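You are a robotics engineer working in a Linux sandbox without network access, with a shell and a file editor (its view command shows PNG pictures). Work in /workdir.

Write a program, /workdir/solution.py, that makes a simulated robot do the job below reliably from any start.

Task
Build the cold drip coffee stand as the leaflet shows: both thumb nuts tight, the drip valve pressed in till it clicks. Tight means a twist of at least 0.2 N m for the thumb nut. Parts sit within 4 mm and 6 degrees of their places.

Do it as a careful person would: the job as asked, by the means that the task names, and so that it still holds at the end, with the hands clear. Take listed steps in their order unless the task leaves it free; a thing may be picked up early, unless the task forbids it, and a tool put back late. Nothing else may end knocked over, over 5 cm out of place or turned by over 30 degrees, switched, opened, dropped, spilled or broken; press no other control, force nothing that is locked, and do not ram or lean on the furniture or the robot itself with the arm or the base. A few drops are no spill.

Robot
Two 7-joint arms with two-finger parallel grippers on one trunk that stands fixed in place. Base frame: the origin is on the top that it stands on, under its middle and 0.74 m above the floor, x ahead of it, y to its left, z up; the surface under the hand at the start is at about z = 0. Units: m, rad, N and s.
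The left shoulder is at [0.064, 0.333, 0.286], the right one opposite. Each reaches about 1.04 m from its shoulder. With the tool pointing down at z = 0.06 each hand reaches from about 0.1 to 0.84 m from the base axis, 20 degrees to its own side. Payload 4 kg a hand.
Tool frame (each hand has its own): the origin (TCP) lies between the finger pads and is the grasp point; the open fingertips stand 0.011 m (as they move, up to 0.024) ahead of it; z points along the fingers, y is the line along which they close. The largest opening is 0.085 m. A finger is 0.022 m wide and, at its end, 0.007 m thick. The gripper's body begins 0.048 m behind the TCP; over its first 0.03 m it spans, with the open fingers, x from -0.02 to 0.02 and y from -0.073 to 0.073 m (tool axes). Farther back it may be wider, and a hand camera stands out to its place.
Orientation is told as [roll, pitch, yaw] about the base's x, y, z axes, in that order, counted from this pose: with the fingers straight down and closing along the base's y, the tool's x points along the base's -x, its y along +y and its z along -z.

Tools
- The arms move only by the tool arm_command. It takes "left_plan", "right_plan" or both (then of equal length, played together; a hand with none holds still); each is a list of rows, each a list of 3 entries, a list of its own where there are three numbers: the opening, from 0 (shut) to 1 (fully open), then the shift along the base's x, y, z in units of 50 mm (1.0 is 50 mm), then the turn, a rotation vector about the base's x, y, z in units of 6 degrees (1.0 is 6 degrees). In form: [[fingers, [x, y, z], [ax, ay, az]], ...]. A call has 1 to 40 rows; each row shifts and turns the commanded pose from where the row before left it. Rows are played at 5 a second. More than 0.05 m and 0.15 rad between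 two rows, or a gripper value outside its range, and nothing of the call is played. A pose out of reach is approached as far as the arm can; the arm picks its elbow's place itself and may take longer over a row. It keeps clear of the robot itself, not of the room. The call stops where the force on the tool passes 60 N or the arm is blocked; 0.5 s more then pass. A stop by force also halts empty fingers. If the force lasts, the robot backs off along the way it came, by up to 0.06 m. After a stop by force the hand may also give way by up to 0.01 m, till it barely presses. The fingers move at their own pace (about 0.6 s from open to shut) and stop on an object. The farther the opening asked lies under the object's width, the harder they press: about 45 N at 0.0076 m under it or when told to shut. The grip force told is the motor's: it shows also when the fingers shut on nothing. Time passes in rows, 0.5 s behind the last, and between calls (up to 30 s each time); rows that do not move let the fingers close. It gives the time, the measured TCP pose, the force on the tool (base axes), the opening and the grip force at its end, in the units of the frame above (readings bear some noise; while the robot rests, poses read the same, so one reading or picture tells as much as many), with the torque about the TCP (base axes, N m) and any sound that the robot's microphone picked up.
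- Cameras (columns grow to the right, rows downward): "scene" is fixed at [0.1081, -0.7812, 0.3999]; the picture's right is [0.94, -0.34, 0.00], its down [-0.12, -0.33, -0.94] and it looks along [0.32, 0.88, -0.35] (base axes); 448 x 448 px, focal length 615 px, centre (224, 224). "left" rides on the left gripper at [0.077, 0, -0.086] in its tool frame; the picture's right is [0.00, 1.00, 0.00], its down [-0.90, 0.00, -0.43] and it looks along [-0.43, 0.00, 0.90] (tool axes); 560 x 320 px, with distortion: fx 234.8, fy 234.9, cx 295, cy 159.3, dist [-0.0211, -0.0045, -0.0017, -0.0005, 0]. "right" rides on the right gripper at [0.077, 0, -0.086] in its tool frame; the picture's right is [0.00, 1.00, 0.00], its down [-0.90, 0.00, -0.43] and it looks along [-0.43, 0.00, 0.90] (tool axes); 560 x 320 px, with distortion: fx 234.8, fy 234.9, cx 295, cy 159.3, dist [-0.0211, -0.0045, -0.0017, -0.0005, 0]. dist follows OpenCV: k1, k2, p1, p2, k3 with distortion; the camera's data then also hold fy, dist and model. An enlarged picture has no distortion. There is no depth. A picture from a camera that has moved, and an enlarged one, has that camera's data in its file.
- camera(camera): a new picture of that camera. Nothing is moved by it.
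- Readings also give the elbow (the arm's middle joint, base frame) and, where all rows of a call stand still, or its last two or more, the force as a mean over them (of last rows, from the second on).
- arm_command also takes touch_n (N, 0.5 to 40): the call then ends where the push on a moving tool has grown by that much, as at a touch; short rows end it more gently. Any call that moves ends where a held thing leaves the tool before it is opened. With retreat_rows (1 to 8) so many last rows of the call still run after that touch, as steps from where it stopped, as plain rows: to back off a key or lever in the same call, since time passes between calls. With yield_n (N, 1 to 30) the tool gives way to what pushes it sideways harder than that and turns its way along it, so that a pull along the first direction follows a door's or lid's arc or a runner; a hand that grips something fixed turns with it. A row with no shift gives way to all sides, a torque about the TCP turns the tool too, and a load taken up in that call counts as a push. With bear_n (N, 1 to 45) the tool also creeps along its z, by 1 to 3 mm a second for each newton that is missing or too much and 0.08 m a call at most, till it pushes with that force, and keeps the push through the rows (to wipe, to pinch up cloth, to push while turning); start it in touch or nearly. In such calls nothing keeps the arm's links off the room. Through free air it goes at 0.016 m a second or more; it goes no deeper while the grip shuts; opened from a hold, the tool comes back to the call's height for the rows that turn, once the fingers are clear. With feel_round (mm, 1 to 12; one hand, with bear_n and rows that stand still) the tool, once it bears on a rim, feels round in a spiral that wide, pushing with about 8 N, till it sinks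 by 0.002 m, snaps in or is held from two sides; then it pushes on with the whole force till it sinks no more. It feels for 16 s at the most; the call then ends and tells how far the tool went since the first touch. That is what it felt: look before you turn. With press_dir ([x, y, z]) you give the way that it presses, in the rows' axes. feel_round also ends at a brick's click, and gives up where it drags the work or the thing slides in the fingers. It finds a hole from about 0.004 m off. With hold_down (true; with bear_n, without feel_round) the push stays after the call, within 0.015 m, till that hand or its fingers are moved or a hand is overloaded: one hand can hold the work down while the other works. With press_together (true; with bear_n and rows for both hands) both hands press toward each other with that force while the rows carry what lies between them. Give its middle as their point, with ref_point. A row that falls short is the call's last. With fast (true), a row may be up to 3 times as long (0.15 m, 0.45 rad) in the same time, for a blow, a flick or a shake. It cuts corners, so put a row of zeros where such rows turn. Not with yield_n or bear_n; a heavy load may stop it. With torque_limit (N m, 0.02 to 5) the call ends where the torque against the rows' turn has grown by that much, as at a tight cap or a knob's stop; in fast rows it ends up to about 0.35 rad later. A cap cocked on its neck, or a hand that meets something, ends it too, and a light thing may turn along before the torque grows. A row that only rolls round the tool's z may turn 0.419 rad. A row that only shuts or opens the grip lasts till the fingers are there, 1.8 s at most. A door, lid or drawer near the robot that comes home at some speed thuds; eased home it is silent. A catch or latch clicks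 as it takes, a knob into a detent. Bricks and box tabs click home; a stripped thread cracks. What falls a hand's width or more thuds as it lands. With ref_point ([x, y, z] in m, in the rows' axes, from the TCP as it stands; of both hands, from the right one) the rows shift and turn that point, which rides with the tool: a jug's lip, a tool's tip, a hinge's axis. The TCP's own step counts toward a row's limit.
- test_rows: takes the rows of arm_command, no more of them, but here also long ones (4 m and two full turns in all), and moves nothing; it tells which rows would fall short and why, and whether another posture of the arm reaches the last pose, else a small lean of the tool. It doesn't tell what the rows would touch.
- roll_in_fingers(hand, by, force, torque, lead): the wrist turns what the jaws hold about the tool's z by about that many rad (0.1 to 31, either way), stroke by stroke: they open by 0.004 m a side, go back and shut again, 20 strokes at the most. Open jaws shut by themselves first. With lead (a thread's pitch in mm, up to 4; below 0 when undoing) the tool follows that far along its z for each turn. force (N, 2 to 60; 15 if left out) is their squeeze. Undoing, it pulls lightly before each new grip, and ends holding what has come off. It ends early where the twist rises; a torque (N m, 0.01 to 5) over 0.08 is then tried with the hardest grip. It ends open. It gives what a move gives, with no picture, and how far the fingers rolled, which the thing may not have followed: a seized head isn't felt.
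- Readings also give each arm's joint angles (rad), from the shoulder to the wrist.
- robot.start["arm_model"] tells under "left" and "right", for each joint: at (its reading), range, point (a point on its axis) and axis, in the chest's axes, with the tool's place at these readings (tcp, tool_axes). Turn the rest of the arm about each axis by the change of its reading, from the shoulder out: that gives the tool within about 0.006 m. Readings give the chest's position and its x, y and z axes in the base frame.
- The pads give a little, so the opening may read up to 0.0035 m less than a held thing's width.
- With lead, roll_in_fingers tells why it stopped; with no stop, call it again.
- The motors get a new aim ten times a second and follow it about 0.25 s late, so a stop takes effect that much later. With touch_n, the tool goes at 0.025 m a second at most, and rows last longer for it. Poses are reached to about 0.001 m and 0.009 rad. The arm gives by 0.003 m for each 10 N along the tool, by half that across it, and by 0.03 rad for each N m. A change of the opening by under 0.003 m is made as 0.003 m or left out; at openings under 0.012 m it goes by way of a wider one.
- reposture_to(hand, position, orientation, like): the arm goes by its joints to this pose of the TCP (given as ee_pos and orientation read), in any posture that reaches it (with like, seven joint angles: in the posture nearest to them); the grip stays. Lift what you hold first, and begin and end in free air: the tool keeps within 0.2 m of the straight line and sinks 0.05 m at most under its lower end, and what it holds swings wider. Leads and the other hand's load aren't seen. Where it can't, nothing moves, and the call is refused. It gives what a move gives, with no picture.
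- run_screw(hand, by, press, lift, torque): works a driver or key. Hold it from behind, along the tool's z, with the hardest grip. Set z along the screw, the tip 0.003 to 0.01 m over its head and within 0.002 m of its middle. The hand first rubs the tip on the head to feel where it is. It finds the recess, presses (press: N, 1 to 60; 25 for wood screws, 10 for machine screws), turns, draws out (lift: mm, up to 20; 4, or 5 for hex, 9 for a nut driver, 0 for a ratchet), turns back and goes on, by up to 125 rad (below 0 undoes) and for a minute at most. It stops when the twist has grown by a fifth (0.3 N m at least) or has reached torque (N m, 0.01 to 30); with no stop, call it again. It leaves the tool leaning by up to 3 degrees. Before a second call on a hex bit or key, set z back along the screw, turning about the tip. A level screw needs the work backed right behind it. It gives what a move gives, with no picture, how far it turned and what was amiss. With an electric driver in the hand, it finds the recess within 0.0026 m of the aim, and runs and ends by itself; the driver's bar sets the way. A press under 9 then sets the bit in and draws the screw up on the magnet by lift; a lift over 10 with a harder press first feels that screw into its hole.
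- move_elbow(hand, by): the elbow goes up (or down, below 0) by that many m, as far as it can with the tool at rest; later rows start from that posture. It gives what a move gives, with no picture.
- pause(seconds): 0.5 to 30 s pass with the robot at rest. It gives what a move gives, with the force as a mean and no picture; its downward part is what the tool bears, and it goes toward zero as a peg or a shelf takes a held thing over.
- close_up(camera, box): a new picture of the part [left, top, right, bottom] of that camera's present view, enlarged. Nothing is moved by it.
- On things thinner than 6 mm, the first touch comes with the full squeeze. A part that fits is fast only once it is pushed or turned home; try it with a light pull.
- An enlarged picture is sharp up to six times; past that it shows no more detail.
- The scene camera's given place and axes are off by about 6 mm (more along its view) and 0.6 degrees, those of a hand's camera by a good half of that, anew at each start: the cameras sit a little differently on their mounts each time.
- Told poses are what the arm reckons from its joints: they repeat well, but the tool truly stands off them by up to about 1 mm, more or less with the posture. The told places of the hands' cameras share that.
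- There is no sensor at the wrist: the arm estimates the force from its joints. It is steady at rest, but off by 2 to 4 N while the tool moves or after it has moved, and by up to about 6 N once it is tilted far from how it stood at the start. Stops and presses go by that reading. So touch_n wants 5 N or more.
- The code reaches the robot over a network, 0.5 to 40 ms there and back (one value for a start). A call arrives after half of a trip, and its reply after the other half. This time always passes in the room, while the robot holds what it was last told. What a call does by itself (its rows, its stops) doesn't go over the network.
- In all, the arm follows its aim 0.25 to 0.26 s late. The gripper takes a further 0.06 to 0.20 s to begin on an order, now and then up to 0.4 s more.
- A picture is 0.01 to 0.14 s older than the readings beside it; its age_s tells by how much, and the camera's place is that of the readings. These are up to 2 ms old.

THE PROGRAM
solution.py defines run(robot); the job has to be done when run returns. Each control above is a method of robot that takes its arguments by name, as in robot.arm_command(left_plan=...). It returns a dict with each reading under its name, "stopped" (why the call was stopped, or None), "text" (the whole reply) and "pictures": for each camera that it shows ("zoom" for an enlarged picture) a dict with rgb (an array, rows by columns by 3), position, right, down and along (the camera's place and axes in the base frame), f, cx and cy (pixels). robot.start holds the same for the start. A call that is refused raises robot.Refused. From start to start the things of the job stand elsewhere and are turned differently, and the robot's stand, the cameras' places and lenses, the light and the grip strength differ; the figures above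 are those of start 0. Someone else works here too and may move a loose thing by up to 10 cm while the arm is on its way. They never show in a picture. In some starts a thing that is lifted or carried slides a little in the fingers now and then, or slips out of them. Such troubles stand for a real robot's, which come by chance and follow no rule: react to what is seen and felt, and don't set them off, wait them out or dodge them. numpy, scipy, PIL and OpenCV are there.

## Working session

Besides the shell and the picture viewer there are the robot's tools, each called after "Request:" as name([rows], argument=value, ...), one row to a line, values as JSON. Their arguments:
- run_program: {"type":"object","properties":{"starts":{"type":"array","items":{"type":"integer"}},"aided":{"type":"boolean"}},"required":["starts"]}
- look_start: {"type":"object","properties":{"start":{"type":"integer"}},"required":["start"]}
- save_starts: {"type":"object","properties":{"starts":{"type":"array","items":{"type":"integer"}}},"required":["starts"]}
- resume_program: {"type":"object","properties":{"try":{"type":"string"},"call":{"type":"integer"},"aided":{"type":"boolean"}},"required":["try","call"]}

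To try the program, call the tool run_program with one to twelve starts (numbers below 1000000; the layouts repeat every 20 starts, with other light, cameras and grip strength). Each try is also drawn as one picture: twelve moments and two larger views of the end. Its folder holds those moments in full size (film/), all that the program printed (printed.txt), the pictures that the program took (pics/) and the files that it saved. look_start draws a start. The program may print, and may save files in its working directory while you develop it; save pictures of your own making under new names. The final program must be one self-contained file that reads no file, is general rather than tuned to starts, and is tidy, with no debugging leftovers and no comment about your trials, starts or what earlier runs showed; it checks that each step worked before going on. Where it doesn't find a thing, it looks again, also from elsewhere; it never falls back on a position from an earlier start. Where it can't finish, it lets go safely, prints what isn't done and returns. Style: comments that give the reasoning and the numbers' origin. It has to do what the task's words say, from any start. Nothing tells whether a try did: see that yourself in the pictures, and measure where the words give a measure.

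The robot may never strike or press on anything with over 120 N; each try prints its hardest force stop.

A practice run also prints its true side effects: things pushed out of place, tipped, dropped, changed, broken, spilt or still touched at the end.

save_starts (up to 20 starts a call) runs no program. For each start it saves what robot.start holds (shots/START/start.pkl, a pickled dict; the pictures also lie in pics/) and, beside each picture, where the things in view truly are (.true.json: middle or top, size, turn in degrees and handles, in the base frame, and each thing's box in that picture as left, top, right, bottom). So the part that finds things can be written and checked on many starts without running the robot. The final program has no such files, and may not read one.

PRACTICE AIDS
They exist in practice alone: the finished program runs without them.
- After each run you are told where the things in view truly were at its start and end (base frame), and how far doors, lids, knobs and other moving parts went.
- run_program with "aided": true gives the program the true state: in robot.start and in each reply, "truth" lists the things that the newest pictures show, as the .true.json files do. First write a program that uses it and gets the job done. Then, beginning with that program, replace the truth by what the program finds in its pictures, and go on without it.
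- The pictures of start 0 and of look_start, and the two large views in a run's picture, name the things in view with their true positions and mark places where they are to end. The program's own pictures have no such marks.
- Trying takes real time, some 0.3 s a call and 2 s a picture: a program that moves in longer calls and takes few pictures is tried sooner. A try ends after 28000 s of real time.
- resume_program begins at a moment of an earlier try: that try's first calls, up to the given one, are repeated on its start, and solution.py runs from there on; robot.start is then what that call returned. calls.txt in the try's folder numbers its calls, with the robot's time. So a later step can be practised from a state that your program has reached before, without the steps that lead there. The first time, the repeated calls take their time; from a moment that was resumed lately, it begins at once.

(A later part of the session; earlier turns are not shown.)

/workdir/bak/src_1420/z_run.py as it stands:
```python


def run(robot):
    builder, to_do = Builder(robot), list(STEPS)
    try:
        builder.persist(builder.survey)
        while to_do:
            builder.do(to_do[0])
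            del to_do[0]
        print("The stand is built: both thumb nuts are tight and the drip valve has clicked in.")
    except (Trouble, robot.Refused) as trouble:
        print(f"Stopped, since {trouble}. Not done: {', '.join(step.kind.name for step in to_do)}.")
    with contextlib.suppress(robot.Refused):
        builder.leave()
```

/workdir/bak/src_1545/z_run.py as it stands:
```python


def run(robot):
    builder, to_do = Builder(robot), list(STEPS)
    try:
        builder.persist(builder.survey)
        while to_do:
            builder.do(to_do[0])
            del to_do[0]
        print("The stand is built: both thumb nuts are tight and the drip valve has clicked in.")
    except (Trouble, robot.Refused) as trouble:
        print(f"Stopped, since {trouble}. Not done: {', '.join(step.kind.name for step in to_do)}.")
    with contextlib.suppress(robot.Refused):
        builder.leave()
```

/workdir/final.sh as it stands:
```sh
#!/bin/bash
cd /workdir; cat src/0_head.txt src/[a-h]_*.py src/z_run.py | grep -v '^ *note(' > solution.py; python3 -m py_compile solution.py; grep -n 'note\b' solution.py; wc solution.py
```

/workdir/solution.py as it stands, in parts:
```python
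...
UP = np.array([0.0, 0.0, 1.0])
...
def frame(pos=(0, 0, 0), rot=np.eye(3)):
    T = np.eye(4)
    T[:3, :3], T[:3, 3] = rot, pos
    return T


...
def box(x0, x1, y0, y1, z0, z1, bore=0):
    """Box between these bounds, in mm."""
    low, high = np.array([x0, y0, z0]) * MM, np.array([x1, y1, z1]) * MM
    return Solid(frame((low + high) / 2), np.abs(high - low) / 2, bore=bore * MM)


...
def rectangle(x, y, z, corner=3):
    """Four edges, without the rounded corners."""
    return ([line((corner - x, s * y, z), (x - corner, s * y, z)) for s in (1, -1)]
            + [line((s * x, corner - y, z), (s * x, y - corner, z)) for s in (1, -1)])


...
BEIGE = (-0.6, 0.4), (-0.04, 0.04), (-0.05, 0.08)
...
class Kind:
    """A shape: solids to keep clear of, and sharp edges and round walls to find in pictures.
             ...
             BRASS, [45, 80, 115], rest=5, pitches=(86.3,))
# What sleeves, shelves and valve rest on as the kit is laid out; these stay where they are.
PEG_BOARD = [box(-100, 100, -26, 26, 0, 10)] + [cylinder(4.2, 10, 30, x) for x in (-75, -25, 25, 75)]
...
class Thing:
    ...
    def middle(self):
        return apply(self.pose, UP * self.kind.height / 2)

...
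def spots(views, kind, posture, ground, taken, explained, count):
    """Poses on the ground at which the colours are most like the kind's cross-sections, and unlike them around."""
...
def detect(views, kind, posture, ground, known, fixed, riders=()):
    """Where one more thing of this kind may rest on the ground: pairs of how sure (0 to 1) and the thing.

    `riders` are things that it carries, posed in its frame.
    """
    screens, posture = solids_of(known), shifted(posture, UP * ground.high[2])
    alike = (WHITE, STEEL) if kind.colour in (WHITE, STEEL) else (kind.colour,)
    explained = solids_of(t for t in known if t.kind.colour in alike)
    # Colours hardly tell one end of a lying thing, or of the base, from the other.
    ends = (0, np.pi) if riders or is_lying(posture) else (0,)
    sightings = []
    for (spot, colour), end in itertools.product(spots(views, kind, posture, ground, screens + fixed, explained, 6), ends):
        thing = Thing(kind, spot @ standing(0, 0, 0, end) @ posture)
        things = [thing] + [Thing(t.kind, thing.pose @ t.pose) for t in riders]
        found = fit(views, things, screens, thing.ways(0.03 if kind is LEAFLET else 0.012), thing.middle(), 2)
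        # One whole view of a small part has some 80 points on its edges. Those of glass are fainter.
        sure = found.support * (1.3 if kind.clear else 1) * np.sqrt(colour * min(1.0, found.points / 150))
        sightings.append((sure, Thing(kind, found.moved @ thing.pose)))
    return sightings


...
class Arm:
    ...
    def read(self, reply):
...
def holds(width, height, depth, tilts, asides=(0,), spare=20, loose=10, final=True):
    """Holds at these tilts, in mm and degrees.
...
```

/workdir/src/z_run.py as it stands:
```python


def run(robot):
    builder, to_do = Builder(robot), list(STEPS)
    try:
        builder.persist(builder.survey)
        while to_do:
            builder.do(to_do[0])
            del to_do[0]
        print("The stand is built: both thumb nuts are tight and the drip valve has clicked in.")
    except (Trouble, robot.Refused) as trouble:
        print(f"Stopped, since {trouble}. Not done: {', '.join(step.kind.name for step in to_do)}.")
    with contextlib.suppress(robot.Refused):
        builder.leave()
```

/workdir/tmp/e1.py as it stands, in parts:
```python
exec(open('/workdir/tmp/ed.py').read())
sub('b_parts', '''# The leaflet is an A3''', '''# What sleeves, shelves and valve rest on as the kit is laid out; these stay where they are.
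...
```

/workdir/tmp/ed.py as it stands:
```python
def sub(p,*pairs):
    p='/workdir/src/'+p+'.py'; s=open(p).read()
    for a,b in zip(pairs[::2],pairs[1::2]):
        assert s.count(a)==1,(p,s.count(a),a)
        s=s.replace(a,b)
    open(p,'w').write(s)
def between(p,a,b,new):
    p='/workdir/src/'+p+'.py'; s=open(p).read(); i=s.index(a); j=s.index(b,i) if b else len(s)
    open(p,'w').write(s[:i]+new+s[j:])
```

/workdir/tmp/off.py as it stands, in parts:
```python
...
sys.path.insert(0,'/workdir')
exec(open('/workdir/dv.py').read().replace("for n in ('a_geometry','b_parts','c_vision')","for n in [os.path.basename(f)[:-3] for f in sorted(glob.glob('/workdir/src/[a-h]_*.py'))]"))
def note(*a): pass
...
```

```bash
cd /workdir && for n in 447 894 1204 1460 1545 1814 1825; do sed -n ${n}p solution.py; done; grep -n -A12 "def lower" solution.py; grep -n -A8 "def roll" solution.py
```

```text
BLOCK = Kind("valve's block", [box(-30, 30, -30, 30, 0, 30, bore=5)], [*rectangle(29.5, 29.5, 30), *rectangle(30, 30, 0)],
    for (spot, colour), end in itertools.product(spots(views, kind, posture, ground, screens + fixed, explained, 6), ends):
            + holds(55, height, 11, (60, -60, -70, 90, -90), final=False) + holds(55, 32, 11, (135, -135, 180), final=False))
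        """Where one more thing of this kind may be, the likeliest first. A rest is a posture and the ground under it."""
        rests = [(frame(UP * kind.rest), self.table)] * bool(kind.rest) + list(itertools.product(kind.postures, grounds))
        distance = {t: np.linalg.norm(places - t.middle()[:2], axis=1).min() for t in self.loose if t.kind is not step.kind}
        """What is to be done next for this step. A part is pushed only if no hold has room, or a tight one has failed."""
1863:    def lower(arm, by, speed=0.025):
1864-        """Goes straight down; tells whether something was touched on the way."""
1865-        before = arm.aim
1866-        reply = arm.line(shifted(arm.aim, -UP * by), speed=speed, touch_n=TOUCH, still=1)
1867-        if reply["stopped"]:
1868-            arm.aim = shifted(before, UP * (arm.pose[2, 3] - before[2, 3]))
1869-        return bool(reply["stopped"])
1870-
1871-    def descend(self, arm, height, speed=0.025):
1872-        """Lowers the tool to this height, or until it bears. Tells if it does.
1873-
1874-        The force is only estimated, so a touch counts when a second try gets no further.
1875-        """
2202:        def roll(by, torque):
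2203-            # The light squeeze slips at about 0.2 N m, so the nut cannot be overrun; the torque
2204-            # is then reached slowly, with the hardest grip.
2205-            reply = arm.read(self.robot.roll_in_fingers(hand=arm.name, by=by, force=15, torque=torque,
2206-                                                        lead=PITCH * np.sign(by)))
2207-            arm.aim, arm.opening = arm.pose, arm.width
2208-            return "torque" in str(reply["stopped"])
2209-
2210-        self.reach(move)
```

```bash
cd /workdir && python3 - <<'EOF'
exec(open('/workdir/tmp/ed.py').read())
sub('b_parts','''BLOCK = Kind("valve's block", [box(-30, 30, -30, 30, 0, 30, bore=5)], [*rectangle(29.5, 29.5, 30), *rectangle(30, 30, 0)],
             [], BEIGE, [], is_round=False)''','''BLOCK = Kind("valve's block", [box(-30, 30, -30, 30, 0, 30, bore=5)],
             [*rectangle(29.5, 29.5, 30), *rectangle(30, 30, 0)], [], BEIGE, [], is_round=False)''',
'# What sleeves, shelves and valve rest on as the kit is laid out; these stay where they are.','# What sleeves, shelves and valve rest on as the kit is laid out.')
sub('c_vision','''    sightings = []
    for (spot, colour), end in itertools.product(spots(views, kind, posture, ground, screens + fixed, explained, 6), ends):
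''','''    likely, sightings = spots(views, kind, posture, ground, screens + fixed, explained, 6), []
    for (spot, colour), end in itertools.product(likely, ends):
''')
sub('e_plan','''            + holds(55, height, 11, (60, -60, -70, 90, -90), final=False) + holds(55, 32, 11, (135, -135, 180), final=False))''',
'''            + holds(55, height, 11, (60, -60, -70, 90, -90), final=False)
            + holds(55, 32, 11, (135, -135, 180), final=False))''')
sub('f_task','''"""Where one more thing of this kind may be, the likeliest first. A rest is a posture and the ground under it."""''',
'''"""Where one more thing of this kind may be, the likeliest first. A rest is a posture and its ground."""''',
'''        rests = [(frame(UP * kind.rest), self.table)] * bool(kind.rest) + list(itertools.product(kind.postures, grounds))
''','''        rests = [(frame(UP * kind.rest), self.table)] * bool(kind.rest)
        rests += itertools.product(kind.postures, grounds)
''')
sub('g_steps','''        distance = {t: np.linalg.norm(places - t.middle()[:2], axis=1).min() for t in self.loose if t.kind is not step.kind}
''','''        distance = {t: np.linalg.norm(places - t.middle()[:2], axis=1).min()
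                    for t in self.loose if t.kind is not step.kind}
''','''"""What is to be done next for this step. A part is pushed only if no hold has room, or a tight one has failed."""''',
'''"""The next move for this step. A part is pushed only if no hold has room, or a tight one has failed."""''')
EOF
./final.sh; awk 'length>120 {print FILENAME": "FNR": "length}' solution.py; cp -r src bak/src_1800
```

```text
  2304  14756 115012 solution.py
```

Request:
run_program(starts=[140,141,142,143,144,145,146,147,148,149,150,151], aided=false)

```text
start 140: the program ran to its end; ended at 2023 s after 827 calls; force stops 0; side effects: none; picture: runs/037_start140/film.png
truly, at the start (base frame, m): stand base middle [0.176, 0.121, 0.132], turned -128.0 degrees; long sleeve middle [0.587, 0.453, 0.07], turned -90.0 degrees; short sleeve middle [0.586, 0.353, 0.053], turned -90.0 degrees; stand shelf middle [0.395, 0.323, 0.017], turned -70.0 degrees; long sleeve middle [0.586, 0.403, 0.07], turned -90.0 degrees; short sleeve middle [0.586, 0.303, 0.053], turned -90.0 degrees; stand shelf middle [0.48, 0.353, 0.017], turned -70.0 degrees; coffee jug middle [0.462, 0.129, 0.046], turned 176.0 degrees; grounds cup middle [0.384, -0.002, 0.034], turned 121.0 degrees; water tank middle [0.445, -0.126, 0.051], turned 133.0 degrees; steel filter middle [0.345, 0.188, 0.023], turned 168.0 degrees; cup lid middle [0.465, -0.277, 0.008], turned 30.0 degrees; tank lid middle [0.294, -0.246, 0.008], turned -179.0 degrees; thumb nut middle [0.291, 0.389, 0.007], turned 1.0 degrees; thumb nut middle [0.33, 0.615, 0.007], turned 122.0 degrees; drip valve middle [0.488, -0.019, 0.066], turned -90.0 degrees
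truly, at the end (base frame, m): stand base middle [0.175, 0.121, 0.132], turned -128.0 degrees; long sleeve middle [0.219, 0.177, 0.082], turned -156.0 degrees; short sleeve middle [0.218, 0.177, 0.194], turned -148.0 degrees; stand shelf middle [0.176, 0.121, 0.147], turned -128.0 degrees; long sleeve middle [0.133, 0.066, 0.082], turned 33.0 degrees; short sleeve middle [0.133, 0.066, 0.194], turned -168.0 degrees; stand shelf middle [0.176, 0.121, 0.242], turned -128.0 degrees; coffee jug middle [0.175, 0.122, 0.062], turned -51.0 degrees; grounds cup middle [0.176, 0.122, 0.17], turned -127.0 degrees; water tank middle [0.175, 0.121, 0.281], turned 175.0 degrees; steel filter middle [0.176, 0.123, 0.178], turned -148.0 degrees; cup lid middle [0.176, 0.122, 0.204], turned 163.0 degrees; tank lid middle [0.175, 0.12, 0.332], turned -127.0 degrees; thumb nut middle [0.133, 0.066, 0.254], turned 117.0 degrees; thumb nut middle [0.218, 0.177, 0.254], turned 150.0 degrees; drip valve middle [0.175, 0.121, 0.296], turned 54.0 degrees
Looking again, since the filter is not where it was.
The stand is built: both thumb nuts are tight and the drip valve has clicked in.

start 141: the program ran to its end; ended at 1749 s after 744 calls; force stops 0; side effects: none; picture: runs/037_start141/film.png
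truly, at the start (base frame, m): stand base middle [0.291, 0.04, 0.132], turned -2.0 degrees; long sleeve middle [0.49, 0.242, 0.07], turned -89.0 degrees; short sleeve middle [0.491, 0.142, 0.053], turned -89.0 degrees; stand shelf middle [0.308, 0.258, 0.017], turned -84.0 degrees; long sleeve middle [0.491, 0.192, 0.07], turned -89.0 degrees; short sleeve middle [0.492, 0.092, 0.053], turned -89.0 degrees; stand shelf middle [0.397, 0.268, 0.017], turned -84.0 degrees; coffee jug middle [0.31, -0.281, 0.046], turned -155.0 degrees; grounds cup middle [0.391, -0.083, 0.034], turned 45.0 degrees; water tank middle [0.163, -0.19, 0.051], turned -48.0 degrees; steel filter middle [0.506, -0.022, 0.023], turned -2.0 degrees; cup lid middle [0.515, -0.403, 0.008], turned -91.0 degrees; tank lid middle [0.429, -0.384, 0.008], turned 173.0 degrees; thumb nut middle [0.169, 0.179, 0.007], turned 63.0 degrees; thumb nut middle [0.624, 0.302, 0.007], turned 90.0 degrees; drip valve middle [0.513, -0.114, 0.066], turned -105.0 degrees
truly, at the end (base frame, m): stand base middle [0.29, 0.041, 0.132], turned -1.0 degrees; long sleeve middle [0.36, 0.039, 0.082], turned -101.0 degrees; short sleeve middle [0.221, 0.042, 0.194], turned -121.0 degrees; stand shelf middle [0.29, 0.041, 0.242], turned -1.0 degrees; long sleeve middle [0.22, 0.043, 0.082], turned -131.0 degrees; short sleeve middle [0.36, 0.039, 0.194], turned 99.0 degrees; stand shelf middle [0.29, 0.041, 0.147], turned -2.0 degrees; coffee jug middle [0.29, 0.041, 0.062], turned -98.0 degrees; grounds cup middle [0.29, 0.042, 0.17], turned 43.0 degrees; water tank middle [0.29, 0.04, 0.281], turned -50.0 degrees; steel filter middle [0.29, 0.042, 0.178], turned -94.0 degrees; cup lid middle [0.29, 0.042, 0.204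], turned -123.0 degrees; tank lid middle [0.29, 0.04, 0.332], turned 160.0 degrees; thumb nut middle [0.36, 0.039, 0.254], turned 37.0 degrees; thumb nut middle [0.22, 0.042, 0.254], turned 15.0 degrees; drip valve middle [0.29, 0.04, 0.296], turned -127.0 degrees
The stand is built: both thumb nuts are tight and the drip valve has clicked in.

start 142: the program ran to its end; ended at 1841 s after 771 calls; force stops 0; side effects: none; picture: runs/037_start142/film.png
truly, at the start (base frame, m): stand base middle [0.321, -0.059, 0.132], turned -173.0 degrees; long sleeve middle [0.455, 0.357, 0.07], turned -83.0 degrees; short sleeve middle [0.466, 0.258, 0.053], turned -83.0 degrees; stand shelf middle [0.163, 0.209, 0.017], turned -99.0 degrees; long sleeve middle [0.46, 0.307, 0.07], turned -83.0 degrees; short sleeve middle [0.472, 0.208, 0.053], turned -83.0 degrees; stand shelf middle [0.252, 0.195, 0.017], turned -99.0 degrees; coffee jug middle [0.128, -0.109, 0.046], turned -111.0 degrees; grounds cup middle [0.239, -0.349, 0.034], turned 146.0 degrees; water tank middle [0.384, -0.192, 0.051], turned -21.0 degrees; steel filter middle [0.409, 0.064, 0.023], turned 10.0 degrees; cup lid middle [0.347, -0.402, 0.008], turned 154.0 degrees; tank lid middle [0.176, -0.468, 0.008], turned -9.0 degrees; thumb nut middle [0.564, 0.345, 0.007], turned 109.0 degrees; drip valve middle [0.362, -0.288, 0.066], turned -83.0 degrees; leaflet middle [0.618, -0.064, 0.133], turned -89.0 degrees
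truly, at the end (base frame, m): stand base middle [0.322, -0.059, 0.132], turned -173.0 degrees; long sleeve middle [0.392, -0.05, 0.082], turned -106.0 degrees; short sleeve middle [0.392, -0.05, 0.194], turned -95.0 degrees; stand shelf middle [0.322, -0.059, 0.242], turned -173.0 degrees; long sleeve middle [0.253, -0.067, 0.082], turned 53.0 degrees; short sleeve middle [0.253, -0.067, 0.194], turned -116.0 degrees; stand shelf middle [0.322, -0.059, 0.147], turned -173.0 degrees; coffee jug middle [0.321, -0.059, 0.062], turned 136.0 degrees; grounds cup middle [0.322, -0.058, 0.17], turned -106.0 degrees; water tank middle [0.322, -0.059, 0.281], turned -74.0 degrees; steel filter middle [0.322, -0.058, 0.178], turned 17.0 degrees; cup lid middle [0.322, -0.058, 0.204], turned 119.0 degrees; tank lid middle [0.322, -0.059, 0.332], turned -41.0 degrees; thumb nut middle [0.391, -0.051, 0.254], turned 52.0 degrees; drip valve middle [0.322, -0.059, 0.296], turned 104.0 degrees
Looking again, since the cup lid is not where it was.
The stand is built: both thumb nuts are tight and the drip valve has clicked in.

start 143: the program ran to its end; ended at 2183 s after 922 calls; force stops 0; side effects: none; picture: runs/037_start143/film.png
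truly, at the start (base frame, m): stand base middle [0.199, -0.014, 0.132], turned -174.0 degrees; long sleeve middle [0.439, 0.443, 0.07], turned -76.0 degrees; short sleeve middle [0.463, 0.346, 0.053], turned -76.0 degrees; stand shelf middle [0.238, 0.394, 0.017], turned -67.0 degrees; long sleeve middle [0.451, 0.395, 0.07], turned -76.0 degrees; short sleeve middle [0.475, 0.298, 0.053], turned -76.0 degrees; stand shelf middle [0.321, 0.43, 0.017], turned -67.0 degrees; coffee jug middle [0.318, 0.106, 0.046], turned 54.0 degrees; grounds cup middle [0.28, 0.201, 0.034], turned -85.0 degrees; water tank middle [0.582, -0.147, 0.051], turned 30.0 degrees; steel filter middle [0.122, 0.161, 0.023], turned 101.0 degrees; cup lid middle [0.355, -0.293, 0.008], turned 51.0 degrees; tank lid middle [0.434, 0.014, 0.008], turned -176.0 degrees; thumb nut middle [0.158, 0.523, 0.007], turned -97.0 degrees; thumb nut middle [0.456, 0.209, 0.007], turned -69.0 degrees; drip valve middle [0.43, -0.125, 0.066], turned -85.0 degrees
truly, at the end (base frame, m): stand base middle [0.2, -0.012, 0.132], turned -173.0 degrees; long sleeve middle [0.27, -0.003, 0.082], turned -119.0 degrees; short sleeve middle [0.131, -0.02, 0.194], turned -139.0 degrees; stand shelf middle [0.2, -0.011, 0.242], turned 7.0 degrees; long sleeve middle [0.131, -0.02, 0.082], turned 41.0 degrees; short sleeve middle [0.269, -0.003, 0.194], turned 72.0 degrees; stand shelf middle [0.201, -0.012, 0.147], turned 7.0 degrees; coffee jug middle [0.2, -0.012, 0.062], turned 2.0 degrees; grounds cup middle [0.201, -0.013, 0.17], turned -77.0 degrees; water tank middle [0.2, -0.011, 0.281], turned 118.0 degrees; cup lid middle [0.201, -0.013, 0.204], turned 28.0 degrees; tank lid middle [0.2, -0.011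, 0.332], turned -169.0 degrees; thumb nut middle [0.27, -0.003, 0.254], turned -96.0 degrees; drip valve middle [0.2, -0.011, 0.296], turned 173.0 degrees; yellow lid middle [0.3, -0.728, 0.02], turned -90.0 degrees; red lid middle [0.296, -0.813, 0.02], turned -90.0 degrees
Looking whether it has fallen into its place, since the jug has slipped in the fingers.
Looking again, since the jug does not show in its place.
Looking whether it has fallen into its place, since the thumb nut has slipped in the fingers.
Looking again, since the thumb nut does not show in its place.
Looking again, since the thumb nut has slipped in the fingers.
The stand is built: both thumb nuts are tight and the drip valve has clicked in.

start 144: the program ran to its end; ended at 1713 s after 725 calls; force stops 0; side effects: none; picture: runs/037_start144/film.png
truly, at the start (base frame, m): stand base middle [0.303, 0.05, 0.132], turned 128.0 degrees; long sleeve middle [0.501, 0.295, 0.07], turned -82.0 degrees; short sleeve middle [0.516, 0.196, 0.053], turned -82.0 degrees; stand shelf middle [0.2, 0.274, 0.017], turned -88.0 degrees; long sleeve middle [0.508, 0.245, 0.07], turned -82.0 degrees; short sleeve middle [0.523, 0.146, 0.053], turned -82.0 degrees; stand shelf middle [0.29, 0.277, 0.017], turned -88.0 degrees; coffee jug middle [0.446, -0.214, 0.046], turned -177.0 degrees; grounds cup middle [0.588, -0.418, 0.034], turned -112.0 degrees; water tank middle [0.509, -0.089, 0.051], turned 88.0 degrees; steel filter middle [0.503, 0.024, 0.023], turned 47.0 degrees; cup lid middle [0.247, -0.284, 0.008], turned -118.0 degrees; tank lid middle [0.441, -0.35, 0.008], turned 135.0 degrees; thumb nut middle [0.573, 0.498, 0.007], turned 93.0 degrees; thumb nut middle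 [0.622, 0.291, 0.007], turned -69.0 degrees; drip valve middle [0.529, -0.175, 0.066], turned -94.0 degrees
truly, at the end (base frame, m): stand base middle [0.303, 0.05, 0.132], turned 128.0 degrees; long sleeve middle [0.26, 0.106, 0.082], turned -124.0 degrees; short sleeve middle [0.346, -0.006, 0.194], turned 36.0 degrees; stand shelf middle [0.303, 0.05, 0.147], turned -52.0 degrees; long sleeve middle [0.346, -0.006, 0.082], turned -135.0 degrees; short sleeve middle [0.26, 0.105, 0.194], turned -114.0 degrees; stand shelf middle [0.303, 0.05, 0.242], turned 128.0 degrees; coffee jug middle [0.304, 0.05, 0.062], turned -149.0 degrees; water tank middle [0.302, 0.05, 0.281], turned 136.0 degrees; steel filter middle [0.304, 0.051, 0.178], turned 84.0 degrees; cup lid middle [0.304, 0.05, 0.204], turned 9.0 degrees; tank lid middle [0.302, 0.05, 0.332], turned -118.0 degrees; thumb nut middle [0.26, 0.105, 0.254], turned 135.0 degrees; thumb nut middle [0.346, -0.005, 0.254], turned -17.0 degrees; drip valve middle [0.302, 0.05, 0.296], turned -166.0 degrees; yellow lid middle [0.35, -0.828, 0.02], turned -90.0 degrees
The stand is built: both thumb nuts are tight and the drip valve has clicked in.

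start 145: the program ran to its end; ended at 1843 s after 749 calls; force stops 0; side effects: none; picture: runs/037_start145/film.png
truly, at the start (base frame, m): stand base middle [0.317, 0.018, 0.132], turned -27.0 degrees; long sleeve middle [0.395, 0.315, 0.07], turned -88.0 degrees; short sleeve middle [0.398, 0.215, 0.053], turned -88.0 degrees; stand shelf middle [0.161, 0.312, 0.017], turned -98.0 degrees; long sleeve middle [0.396, 0.265, 0.07], turned -88.0 degrees; short sleeve middle [0.399, 0.166, 0.053], turned -88.0 degrees; stand shelf middle [0.25, 0.3, 0.017], turned -98.0 degrees; coffee jug middle [0.127, -0.015, 0.046], turned -104.0 degrees; grounds cup middle [0.215, -0.342, 0.034], turned 70.0 degrees; water tank middle [0.188, -0.155, 0.051], turned 169.0 degrees; steel filter middle [0.323, -0.28, 0.023], turned -143.0 degrees; cup lid middle [0.047, -0.214, 0.008], turned -171.0 degrees; tank lid middle [0.465, -0.346, 0.008], turned -36.0 degrees; thumb nut middle [0.497, 0.34, 0.007], turned -50.0 degrees; thumb nut middle [0.526, 0.398, 0.007], turned -7.0 degrees; drip valve middle [0.383, -0.149, 0.066], turned -101.0 degrees
truly, at the end (base frame, m): stand base middle [0.317, 0.019, 0.132], turned -27.0 degrees; long sleeve middle [0.254, 0.051, 0.082], turned -105.0 degrees; short sleeve middle [0.254, 0.05, 0.194], turned 53.0 degrees; stand shelf middle [0.317, 0.019, 0.147], turned 153.0 degrees; long sleeve middle [0.379, -0.013, 0.082], turned -165.0 degrees; short sleeve middle [0.379, -0.013, 0.194], turned 44.0 degrees; stand shelf middle [0.317, 0.018, 0.242], turned 153.0 degrees; water tank middle [0.317, 0.017, 0.281], turned -38.0 degrees; steel filter middle [0.318, 0.019, 0.178], turned -19.0 degrees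; tank lid middle [0.317, 0.017, 0.332], turned 87.0 degrees; thumb nut middle [0.254, 0.05, 0.254], turned 49.0 degrees; thumb nut middle [0.379, -0.013, 0.254], turned 73.0 degrees; drip valve middle [0.317, 0.017, 0.296], turned -157.0 degrees
The stand is built: both thumb nuts are tight and the drip valve has clicked in.

start 146: the program ran to its end; ended at 1781 s after 721 calls; force stops 0; side effects: none; picture: runs/037_start146/film.png
truly, at the start (base frame, m): stand base middle [0.19, 0.083, 0.132], turned -73.0 degrees; long sleeve middle [0.495, 0.423, 0.07], turned -103.0 degrees; short sleeve middle [0.473, 0.325, 0.053], turned -103.0 degrees; stand shelf middle [0.254, 0.363, 0.017], turned -94.0 degrees; long sleeve middle [0.484, 0.374, 0.07], turned -103.0 degrees; short sleeve middle [0.462, 0.276, 0.053], turned -103.0 degrees; stand shelf middle [0.344, 0.357, 0.017], turned -94.0 degrees; coffee jug middle [0.417, 0.057, 0.046], turned 94.0 degrees; grounds cup middle [0.239, -0.145, 0.034], turned -80.0 degrees; water tank middle [0.335, -0.209, 0.051], turned -157.0 degrees; steel filter middle [0.469, 0.195, 0.023], turned -130.0 degrees; cup lid middle [0.193, -0.301, 0.008], turned 91.0 degrees; tank lid middle [0.498, -0.302, 0.008], turned -89.0 degrees; thumb nut middle [0.15, 0.23, 0.007], turned -48.0 degrees; thumb nut middle [0.493, 0.535, 0.007], turned 134.0 degrees; drip valve middle [0.429, -0.11, 0.066], turned -119.0 degrees
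truly, at the end (base frame, m): stand base middle [0.189, 0.083, 0.132], turned -74.0 degrees; long sleeve middle [0.209, 0.015, 0.082], turned 13.0 degrees; short sleeve middle [0.209, 0.016, 0.194], turned 23.0 degrees; stand shelf middle [0.189, 0.083, 0.242], turned -74.0 degrees; long sleeve middle [0.17, 0.15, 0.082], turned -47.0 degrees; short sleeve middle [0.17, 0.15, 0.194], turned 33.0 degrees; stand shelf middle [0.189, 0.082, 0.147], turned 106.0 degrees; coffee jug middle [0.19, 0.083, 0.062], turned -110.0 degrees; grounds cup middle [0.19, 0.082, 0.17], turned 26.0 degrees; water tank middle [0.189, 0.083, 0.281], turned -50.0 degrees; steel filter middle [0.19, 0.082, 0.178], turned -45.0 degrees; cup lid middle [0.19, 0.082, 0.204], turned -64.0 degrees; tank lid middle [0.189, 0.083, 0.332], turned -23.0 degrees; thumb nut middle [0.209, 0.016, 0.254], turned 154.0 degrees; thumb nut middle [0.17, 0.15, 0.254], turned 156.0 degrees; drip valve middle [0.189, 0.083, 0.296], turned 154.0 degrees
The stand is built: both thumb nuts are tight and the drip valve has clicked in.

start 147: the program ran to its end; ended at 1822 s after 755 calls; force stops 0; side effects: none; picture: runs/037_start147/film.png
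truly, at the start (base frame, m): stand base middle [0.305, 0.194, 0.132], turned -177.0 degrees; long sleeve middle [0.526, 0.42, 0.07], turned -58.0 degrees; short sleeve middle [0.579, 0.336, 0.053], turned -58.0 degrees; stand shelf middle [0.35, 0.388, 0.017], turned -89.0 degrees; long sleeve middle [0.553, 0.378, 0.07], turned -58.0 degrees; short sleeve middle [0.606, 0.294, 0.053], turned -58.0 degrees; stand shelf middle [0.44, 0.39, 0.017], turned -89.0 degrees; coffee jug middle [0.469, 0.104, 0.046], turned -60.0 degrees; grounds cup middle [0.472, -0.256, 0.034], turned 62.0 degrees; water tank middle [0.465, -0.16, 0.051], turned -101.0 degrees; steel filter middle [0.294, 0.043, 0.023], turned 16.0 degrees; cup lid middle [0.205, -0.081, 0.008], turned 110.0 degrees; thumb nut middle [0.511, 0.51, 0.007], turned -39.0 degrees; thumb nut middle [0.17, 0.401, 0.007], turned -22.0 degrees; drip valve middle [0.439, -0.071, 0.066], turned -108.0 degrees; valve holder middle [0.438, -0.07, 0.016], turned -108.0 degrees
truly, at the end (base frame, m): stand base middle [0.304, 0.195, 0.132], turned -177.0 degrees; long sleeve middle [0.373, 0.198, 0.082], turned 65.0 degrees; short sleeve middle [0.373, 0.198, 0.194], turned 66.0 degrees; stand shelf middle [0.304, 0.195, 0.242], turned -178.0 degrees; long sleeve middle [0.233, 0.192, 0.082], turned -75.0 degrees; short sleeve middle [0.233, 0.192, 0.194], turned 64.0 degrees; stand shelf middle [0.304, 0.196, 0.147], turned -177.0 degrees; coffee jug middle [0.303, 0.196, 0.062], turned -18.0 degrees; grounds cup middle [0.305, 0.195, 0.17], turned 15.0 degrees; water tank middle [0.304, 0.194, 0.281], turned -129.0 degrees; steel filter middle [0.305, 0.195, 0.178], turned 19.0 degrees; cup lid middle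 [0.305, 0.196, 0.204], turned 112.0 degrees; tank lid middle [0.304, 0.194, 0.332], turned 41.0 degrees; thumb nut middle [0.374, 0.198, 0.254], turned -103.0 degrees; thumb nut middle [0.234, 0.192, 0.254], turned -25.0 degrees; drip valve middle [0.304, 0.194, 0.296], turned -4.0 degrees
The stand is built: both thumb nuts are tight and the drip valve has clicked in.

start 148: the program ran to its end; ended at 1707 s after 730 calls; force stops 0; side effects: none; picture: runs/037_start148/film.png
truly, at the start (base frame, m): stand base middle [0.394, 0.036, 0.132], turned 175.0 degrees; long sleeve middle [0.515, 0.381, 0.07], turned -97.0 degrees; short sleeve middle [0.502, 0.282, 0.053], turned -97.0 degrees; stand shelf middle [0.244, 0.287, 0.017], turned -125.0 degrees; long sleeve middle [0.509, 0.331, 0.07], turned -97.0 degrees; short sleeve middle [0.496, 0.232, 0.053], turned -97.0 degrees; stand shelf middle [0.318, 0.235, 0.017], turned -125.0 degrees; coffee jug middle [0.327, -0.094, 0.046], turned 138.0 degrees; grounds cup middle [0.331, -0.22, 0.034], turned 166.0 degrees; water tank middle [0.519, -0.244, 0.051], turned -34.0 degrees; steel filter middle [0.42, -0.149, 0.023], turned 90.0 degrees; cup lid middle [0.154, -0.192, 0.008], turned 147.0 degrees; tank lid middle [0.367, -0.407, 0.008], turned -171.0 degrees; thumb nut middle [0.409, 0.365, 0.007], turned 112.0 degrees; thumb nut middle [0.296, 0.46, 0.007], turned 110.0 degrees; drip valve middle [0.512, -0.119, 0.066], turned -103.0 degrees
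truly, at the end (base frame, m): stand base middle [0.394, 0.036, 0.132], turned 175.0 degrees; long sleeve middle [0.325, 0.042, 0.082], turned 6.0 degrees; short sleeve middle [0.325, 0.042, 0.195], turned 7.0 degrees; stand shelf middle [0.395, 0.036, 0.147], turned -5.0 degrees; long sleeve middle [0.464, 0.028, 0.082], turned 7.0 degrees; short sleeve middle [0.463, 0.029, 0.195], turned -92.0 degrees; stand shelf middle [0.311, 0.241, 0.017], turned -126.0 degrees; coffee jug middle [0.394, 0.035, 0.062], turned 23.0 degrees; grounds cup middle [0.395, 0.036, 0.17], turned -19.0 degrees; water tank middle [0.519, -0.244, 0.051], turned -34.0 degrees; steel filter middle [0.395, 0.036, 0.179], turned -155.0 degrees; cup lid middle [0.395, 0.036, 0.205], turned -38.0 degrees; tank lid middle [0.367, -0.407, 0.008], turned -171.0 degrees; thumb nut middle [0.409, 0.365, 0.007], turned 112.0 degrees; thumb nut middle [0.296, 0.46, 0.007], turned 110.0 degrees; drip valve middle [0.512, -0.119, 0.066], turned -103.0 degrees
Looking again, since the shelf has slipped in the fingers.
Looking again, since the shelf is not where it was.
Looking again, since the shelf is not where it was.
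Looking again, since the shelf is not where it was.
Looking again, since the shelf is not where it was.
Looking again, since the shelf is not where it was.
Looking again, since the shelf is not where it was.
Stopped, since the shelf is not where it was. Not done: shelf, thumb nut, thumb nut, water tank, tank lid, drip valve.

start 149: the program ran to its end; ended at 1519 s after 685 calls; force stops 0; side effects: ct shelf is still touched; picture: runs/037_start149/film.png
truly, at the start (base frame, m): stand base middle [0.42, 0.06, 0.132], turned -144.0 degrees; long sleeve middle [0.537, 0.38, 0.07], turned -87.0 degrees; short sleeve middle [0.543, 0.28, 0.053], turned -87.0 degrees; stand shelf middle [0.351, 0.29, 0.017], turned -72.0 degrees; long sleeve middle [0.54, 0.33, 0.07], turned -87.0 degrees; short sleeve middle [0.545, 0.23, 0.053], turned -87.0 degrees; stand shelf middle [0.436, 0.318, 0.017], turned -72.0 degrees; coffee jug middle [0.485, -0.16, 0.046], turned -47.0 degrees; grounds cup middle [0.284, -0.103, 0.034], turned -71.0 degrees; water tank middle [0.385, -0.232, 0.051], turned 39.0 degrees; steel filter middle [0.262, 0.105, 0.023], turned 158.0 degrees; cup lid middle [0.409, -0.332, 0.008], turned -69.0 degrees; tank lid middle [0.178, -0.191, 0.008], turned -136.0 degrees; thumb nut middle [0.188, 0.149, 0.007], turned -134.0 degrees; thumb nut middle [0.419, 0.441, 0.007], turned 85.0 degrees; drip valve middle [0.388, -0.109, 0.066], turned -72.0 degrees
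truly, at the end (base frame, m): stand base middle [0.42, 0.06, 0.132], turned -144.0 degrees; long sleeve middle [0.477, 0.101, 0.082], turned -111.0 degrees; short sleeve middle [0.477, 0.102, 0.195], turned -101.0 degrees; stand shelf middle [0.421, 0.06, 0.147], turned 36.0 degrees; long sleeve middle [0.364, 0.019, 0.082], turned -121.0 degrees; short sleeve middle [0.364, 0.019, 0.195], turned -110.0 degrees; stand shelf middle [0.371, 0.56, 0.417], turned 90.0 degrees; coffee jug middle [0.42, 0.061, 0.062], turned -31.0 degrees; grounds cup middle [0.421, 0.06, 0.17], turned 5.0 degrees; water tank middle [0.385, -0.232, 0.051], turned 39.0 degrees; cup lid middle [0.422, 0.061, 0.205], turned -27.0 degrees; tank lid middle [0.178, -0.191, 0.008], turned -136.0 degrees; thumb nut middle [0.188, 0.149, 0.007], turned -134.0 degrees; thumb nut middle [0.419, 0.441, 0.007], turned 85.0 degrees; drip valve middle [0.388, -0.109, 0.066], turned -72.0 degrees; yellow lid middle [0.35, -0.828, 0.02], turned -90.0 degrees
Looking again, since the shelf has slipped in the fingers.
Looking again, since the shelf is not where it was.
Looking again, since the shelf is not where it was.
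Looking again, since the shelf is not where it was.
Looking again, since the shelf is not where it was.
Looking again, since the shelf does not come to rest on the table.
Looking again, since no hand finds room to fit the shelf.
Looking again, since no hand finds room to fit the shelf.
Stopped, since no hand finds room to fit the shelf. Not done: shelf, thumb nut, thumb nut, water tank, tank lid, drip valve.

start 150: the program ran to its end; ended at 1801 s after 749 calls; force stops 0; side effects: none; picture: runs/037_start150/film.png
truly, at the start (base frame, m): stand base middle [0.26, 0.069, 0.132], turned -111.0 degrees; long sleeve middle [0.487, 0.419, 0.07], turned -83.0 degrees; short sleeve middle [0.499, 0.32, 0.053], turned -83.0 degrees; stand shelf middle [0.206, 0.318, 0.017], turned -79.0 degrees; long sleeve middle [0.493, 0.369, 0.07], turned -83.0 degrees; short sleeve middle [0.505, 0.27, 0.053], turned -83.0 degrees; stand shelf middle [0.295, 0.335, 0.017], turned -79.0 degrees; coffee jug middle [0.239, -0.174, 0.046], turned 114.0 degrees; grounds cup middle [0.449, -0.317, 0.034], turned -93.0 degrees; water tank middle [0.418, 0.089, 0.051], turned -138.0 degrees; steel filter middle [0.498, 0.065, 0.023], turned -90.0 degrees; cup lid middle [0.555, -0.27, 0.008], turned 28.0 degrees; tank lid middle [0.344, -0.132, 0.008], turned -67.0 degrees; thumb nut middle [0.453, 0.506, 0.007], turned 166.0 degrees; thumb nut middle [0.57, 0.303, 0.007], turned 13.0 degrees; drip valve middle [0.483, -0.116, 0.066], turned -80.0 degrees
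truly, at the end (base frame, m): stand base middle [0.26, 0.069, 0.132], turned -111.0 degrees; long sleeve middle [0.285, 0.134, 0.082], turned 26.0 degrees; short sleeve middle [0.236, 0.004, 0.194], turned -124.0 degrees; stand shelf middle [0.26, 0.069, 0.242], turned 69.0 degrees; long sleeve middle [0.236, 0.004, 0.082], turned -144.0 degrees; short sleeve middle [0.285, 0.134, 0.194], turned -124.0 degrees; stand shelf middle [0.261, 0.069, 0.147], turned 69.0 degrees; coffee jug middle [0.261, 0.069, 0.062], turned -76.0 degrees; grounds cup middle [0.261, 0.069, 0.17], turned -14.0 degrees; water tank middle [0.26, 0.069, 0.281], turned -78.0 degrees; steel filter middle [0.261, 0.069, 0.178], turned -40.0 degrees; tank lid middle [0.261, 0.068, 0.332], turned 30.0 degrees; thumb nut middle [0.285, 0.134, 0.254], turned 148.0 degrees; thumb nut middle [0.235, 0.004, 0.254], turned 12.0 degrees; drip valve middle [0.26, 0.069, 0.296], turned 69.0 degrees; yellow lid middle [0.35, -0.778, 0.02], turned -90.0 degrees
The stand is built: both thumb nuts are tight and the drip valve has clicked in.

start 151: the program ran to its end; ended at 3308 s after 1158 calls; force stops 0; side effects: none; picture: runs/037_start151/film.png
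truly, at the start (base frame, m): stand base middle [0.203, 0.153, 0.132], turned -135.0 degrees; long sleeve middle [0.434, 0.447, 0.07], turned -93.0 degrees; short sleeve middle [0.429, 0.347, 0.053], turned -93.0 degrees; stand shelf middle [0.255, 0.392, 0.017], turned -87.0 degrees; long sleeve middle [0.431, 0.397, 0.07], turned -93.0 degrees; short sleeve middle [0.427, 0.297, 0.053], turned -93.0 degrees; stand shelf middle [0.345, 0.397, 0.017], turned -87.0 degrees; coffee jug middle [0.405, 0.104, 0.046], turned -76.0 degrees; grounds cup middle [0.251, -0.323, 0.034], turned 94.0 degrees; water tank middle [0.366, -0.147, 0.051], turned 160.0 degrees; steel filter middle [0.451, 0.197, 0.023], turned -61.0 degrees; cup lid middle [0.18, -0.037, 0.008], turned -176.0 degrees; tank lid middle [0.394, -0.007, 0.008], turned 22.0 degrees; thumb nut middle [0.136, 0.435, 0.007], turned 22.0 degrees; thumb nut middle [0.23, 0.534, 0.007], turned -124.0 degrees; drip valve middle [0.462, -0.1, 0.066], turned -101.0 degrees
truly, at the end (base frame, m): stand base middle [0.203, 0.153, 0.132], turned -135.0 degrees; long sleeve middle [0.154, 0.103, 0.082], turned -7.0 degrees; short sleeve middle [0.429, 0.347, 0.053], turned -93.0 degrees; stand shelf middle [0.255, 0.392, 0.017], turned -87.0 degrees; long sleeve middle [0.253, 0.202, 0.082], turned -57.0 degrees; short sleeve middle [0.427, 0.297, 0.053], turned -93.0 degrees; stand shelf middle [0.204, 0.153, 0.147], turned 45.0 degrees; coffee jug middle [0.203, 0.153, 0.062], turned -61.0 degrees; grounds cup middle [0.203, 0.153, 0.17], turned 139.0 degrees; water tank middle [0.366, -0.147, 0.051], turned 160.0 degrees; steel filter middle [0.203, 0.153, 0.179], turned -35.0 degrees; cup lid middle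 [-0.03, 0.247, 0.008], turned -148.0 degrees; tank lid middle [0.394, -0.007, 0.008], turned 22.0 degrees; thumb nut middle [0.136, 0.435, 0.007], turned 22.0 degrees; thumb nut middle [0.23, 0.534, 0.007], turned -124.0 degrees; drip valve middle [0.462, -0.1, 0.066], turned -101.0 degrees
Looking whether it has fallen into its place, since the cup lid has slipped in the fingers.
Looking again, since the cup lid does not show in its place.
Looking again, since the cup lid is nowhere to be seen.
Looking again, since the cup lid is nowhere to be seen.
Looking again, since the cup lid is not where it was.
Looking again, since the cup lid is not where it was.
Looking again, since the cup lid is not where it was.
Looking again, since the cup lid is not where it was.
Stopped, since the cup lid is not where it was. Not done: cup lid, short sleeve, short sleeve, shelf, thumb nut, thumb nut, water tank, tank lid, drip valve.
```

View /workdir/runs/037_start148/film.png

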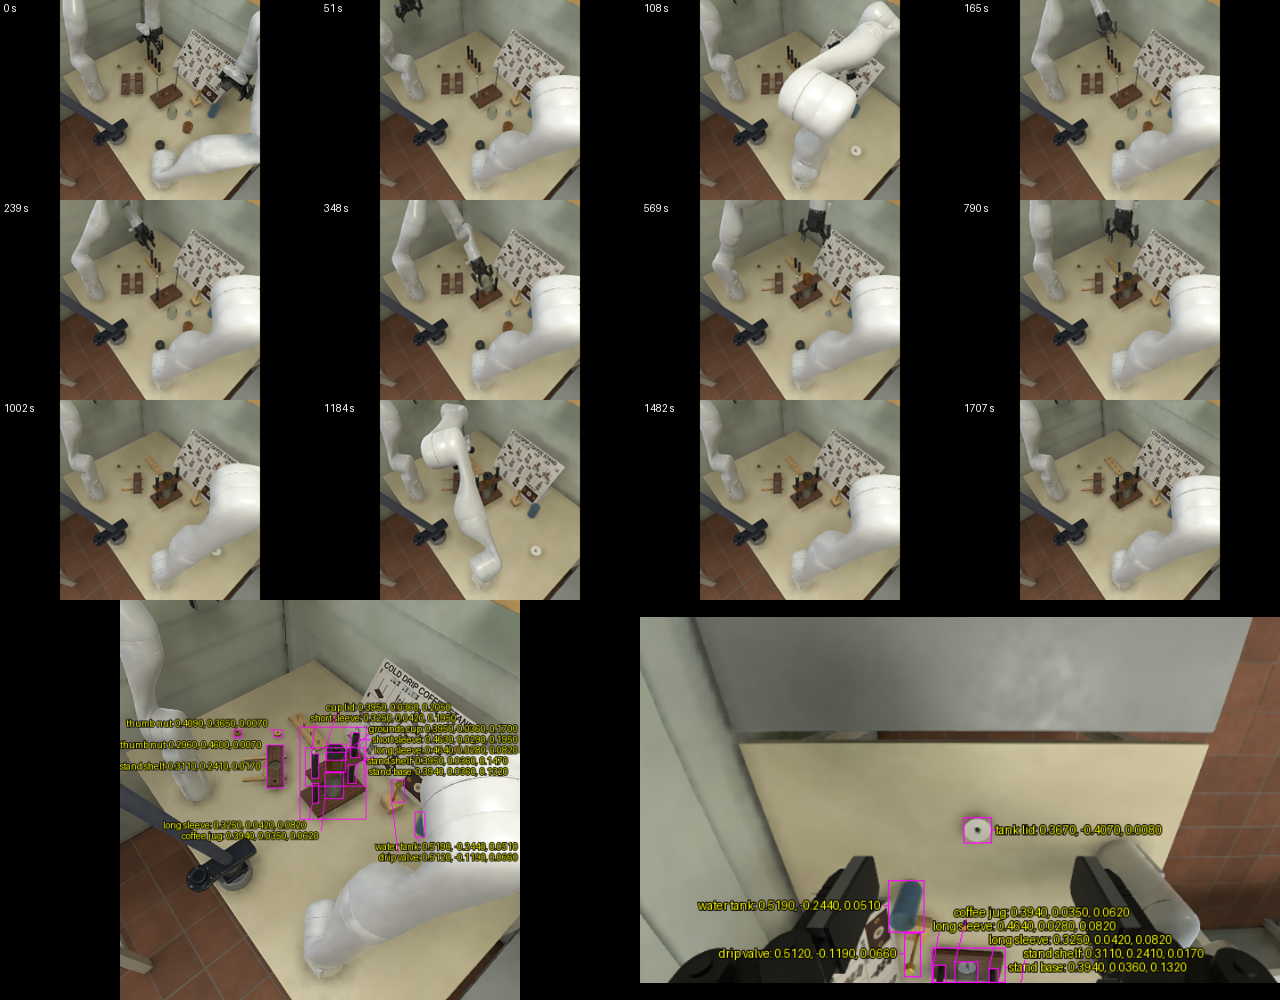

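```bash
cd /workdir; ls runs/037_start148 runs/037_start148/film; ls runs/037_start148/pics | wc -l; grep -n -iE "left the tool|thud|stopped" runs/037_start148/calls.txt | head; sed -n 1,5p runs/037_start148/calls.txt | cut -c1-250
```

```text
runs/037_start148:
calls.txt
film
film.png
pics
printed.txt
solution.py

runs/037_start148/film:
00_0s.png
01_51s.png
02_108s.png
03_165s.png
04_239s.png
05_348s.png
06_569s.png
07_790s.png
08_1002s.png
09_1184s.png
10_1482s.png
11_1707s.png
364
1 4.2 s reposture_to
2 12.9 s arm_command
3 14.4 s arm_command
4 15.2 s move_elbow
5 17.6 s reposture_to
```

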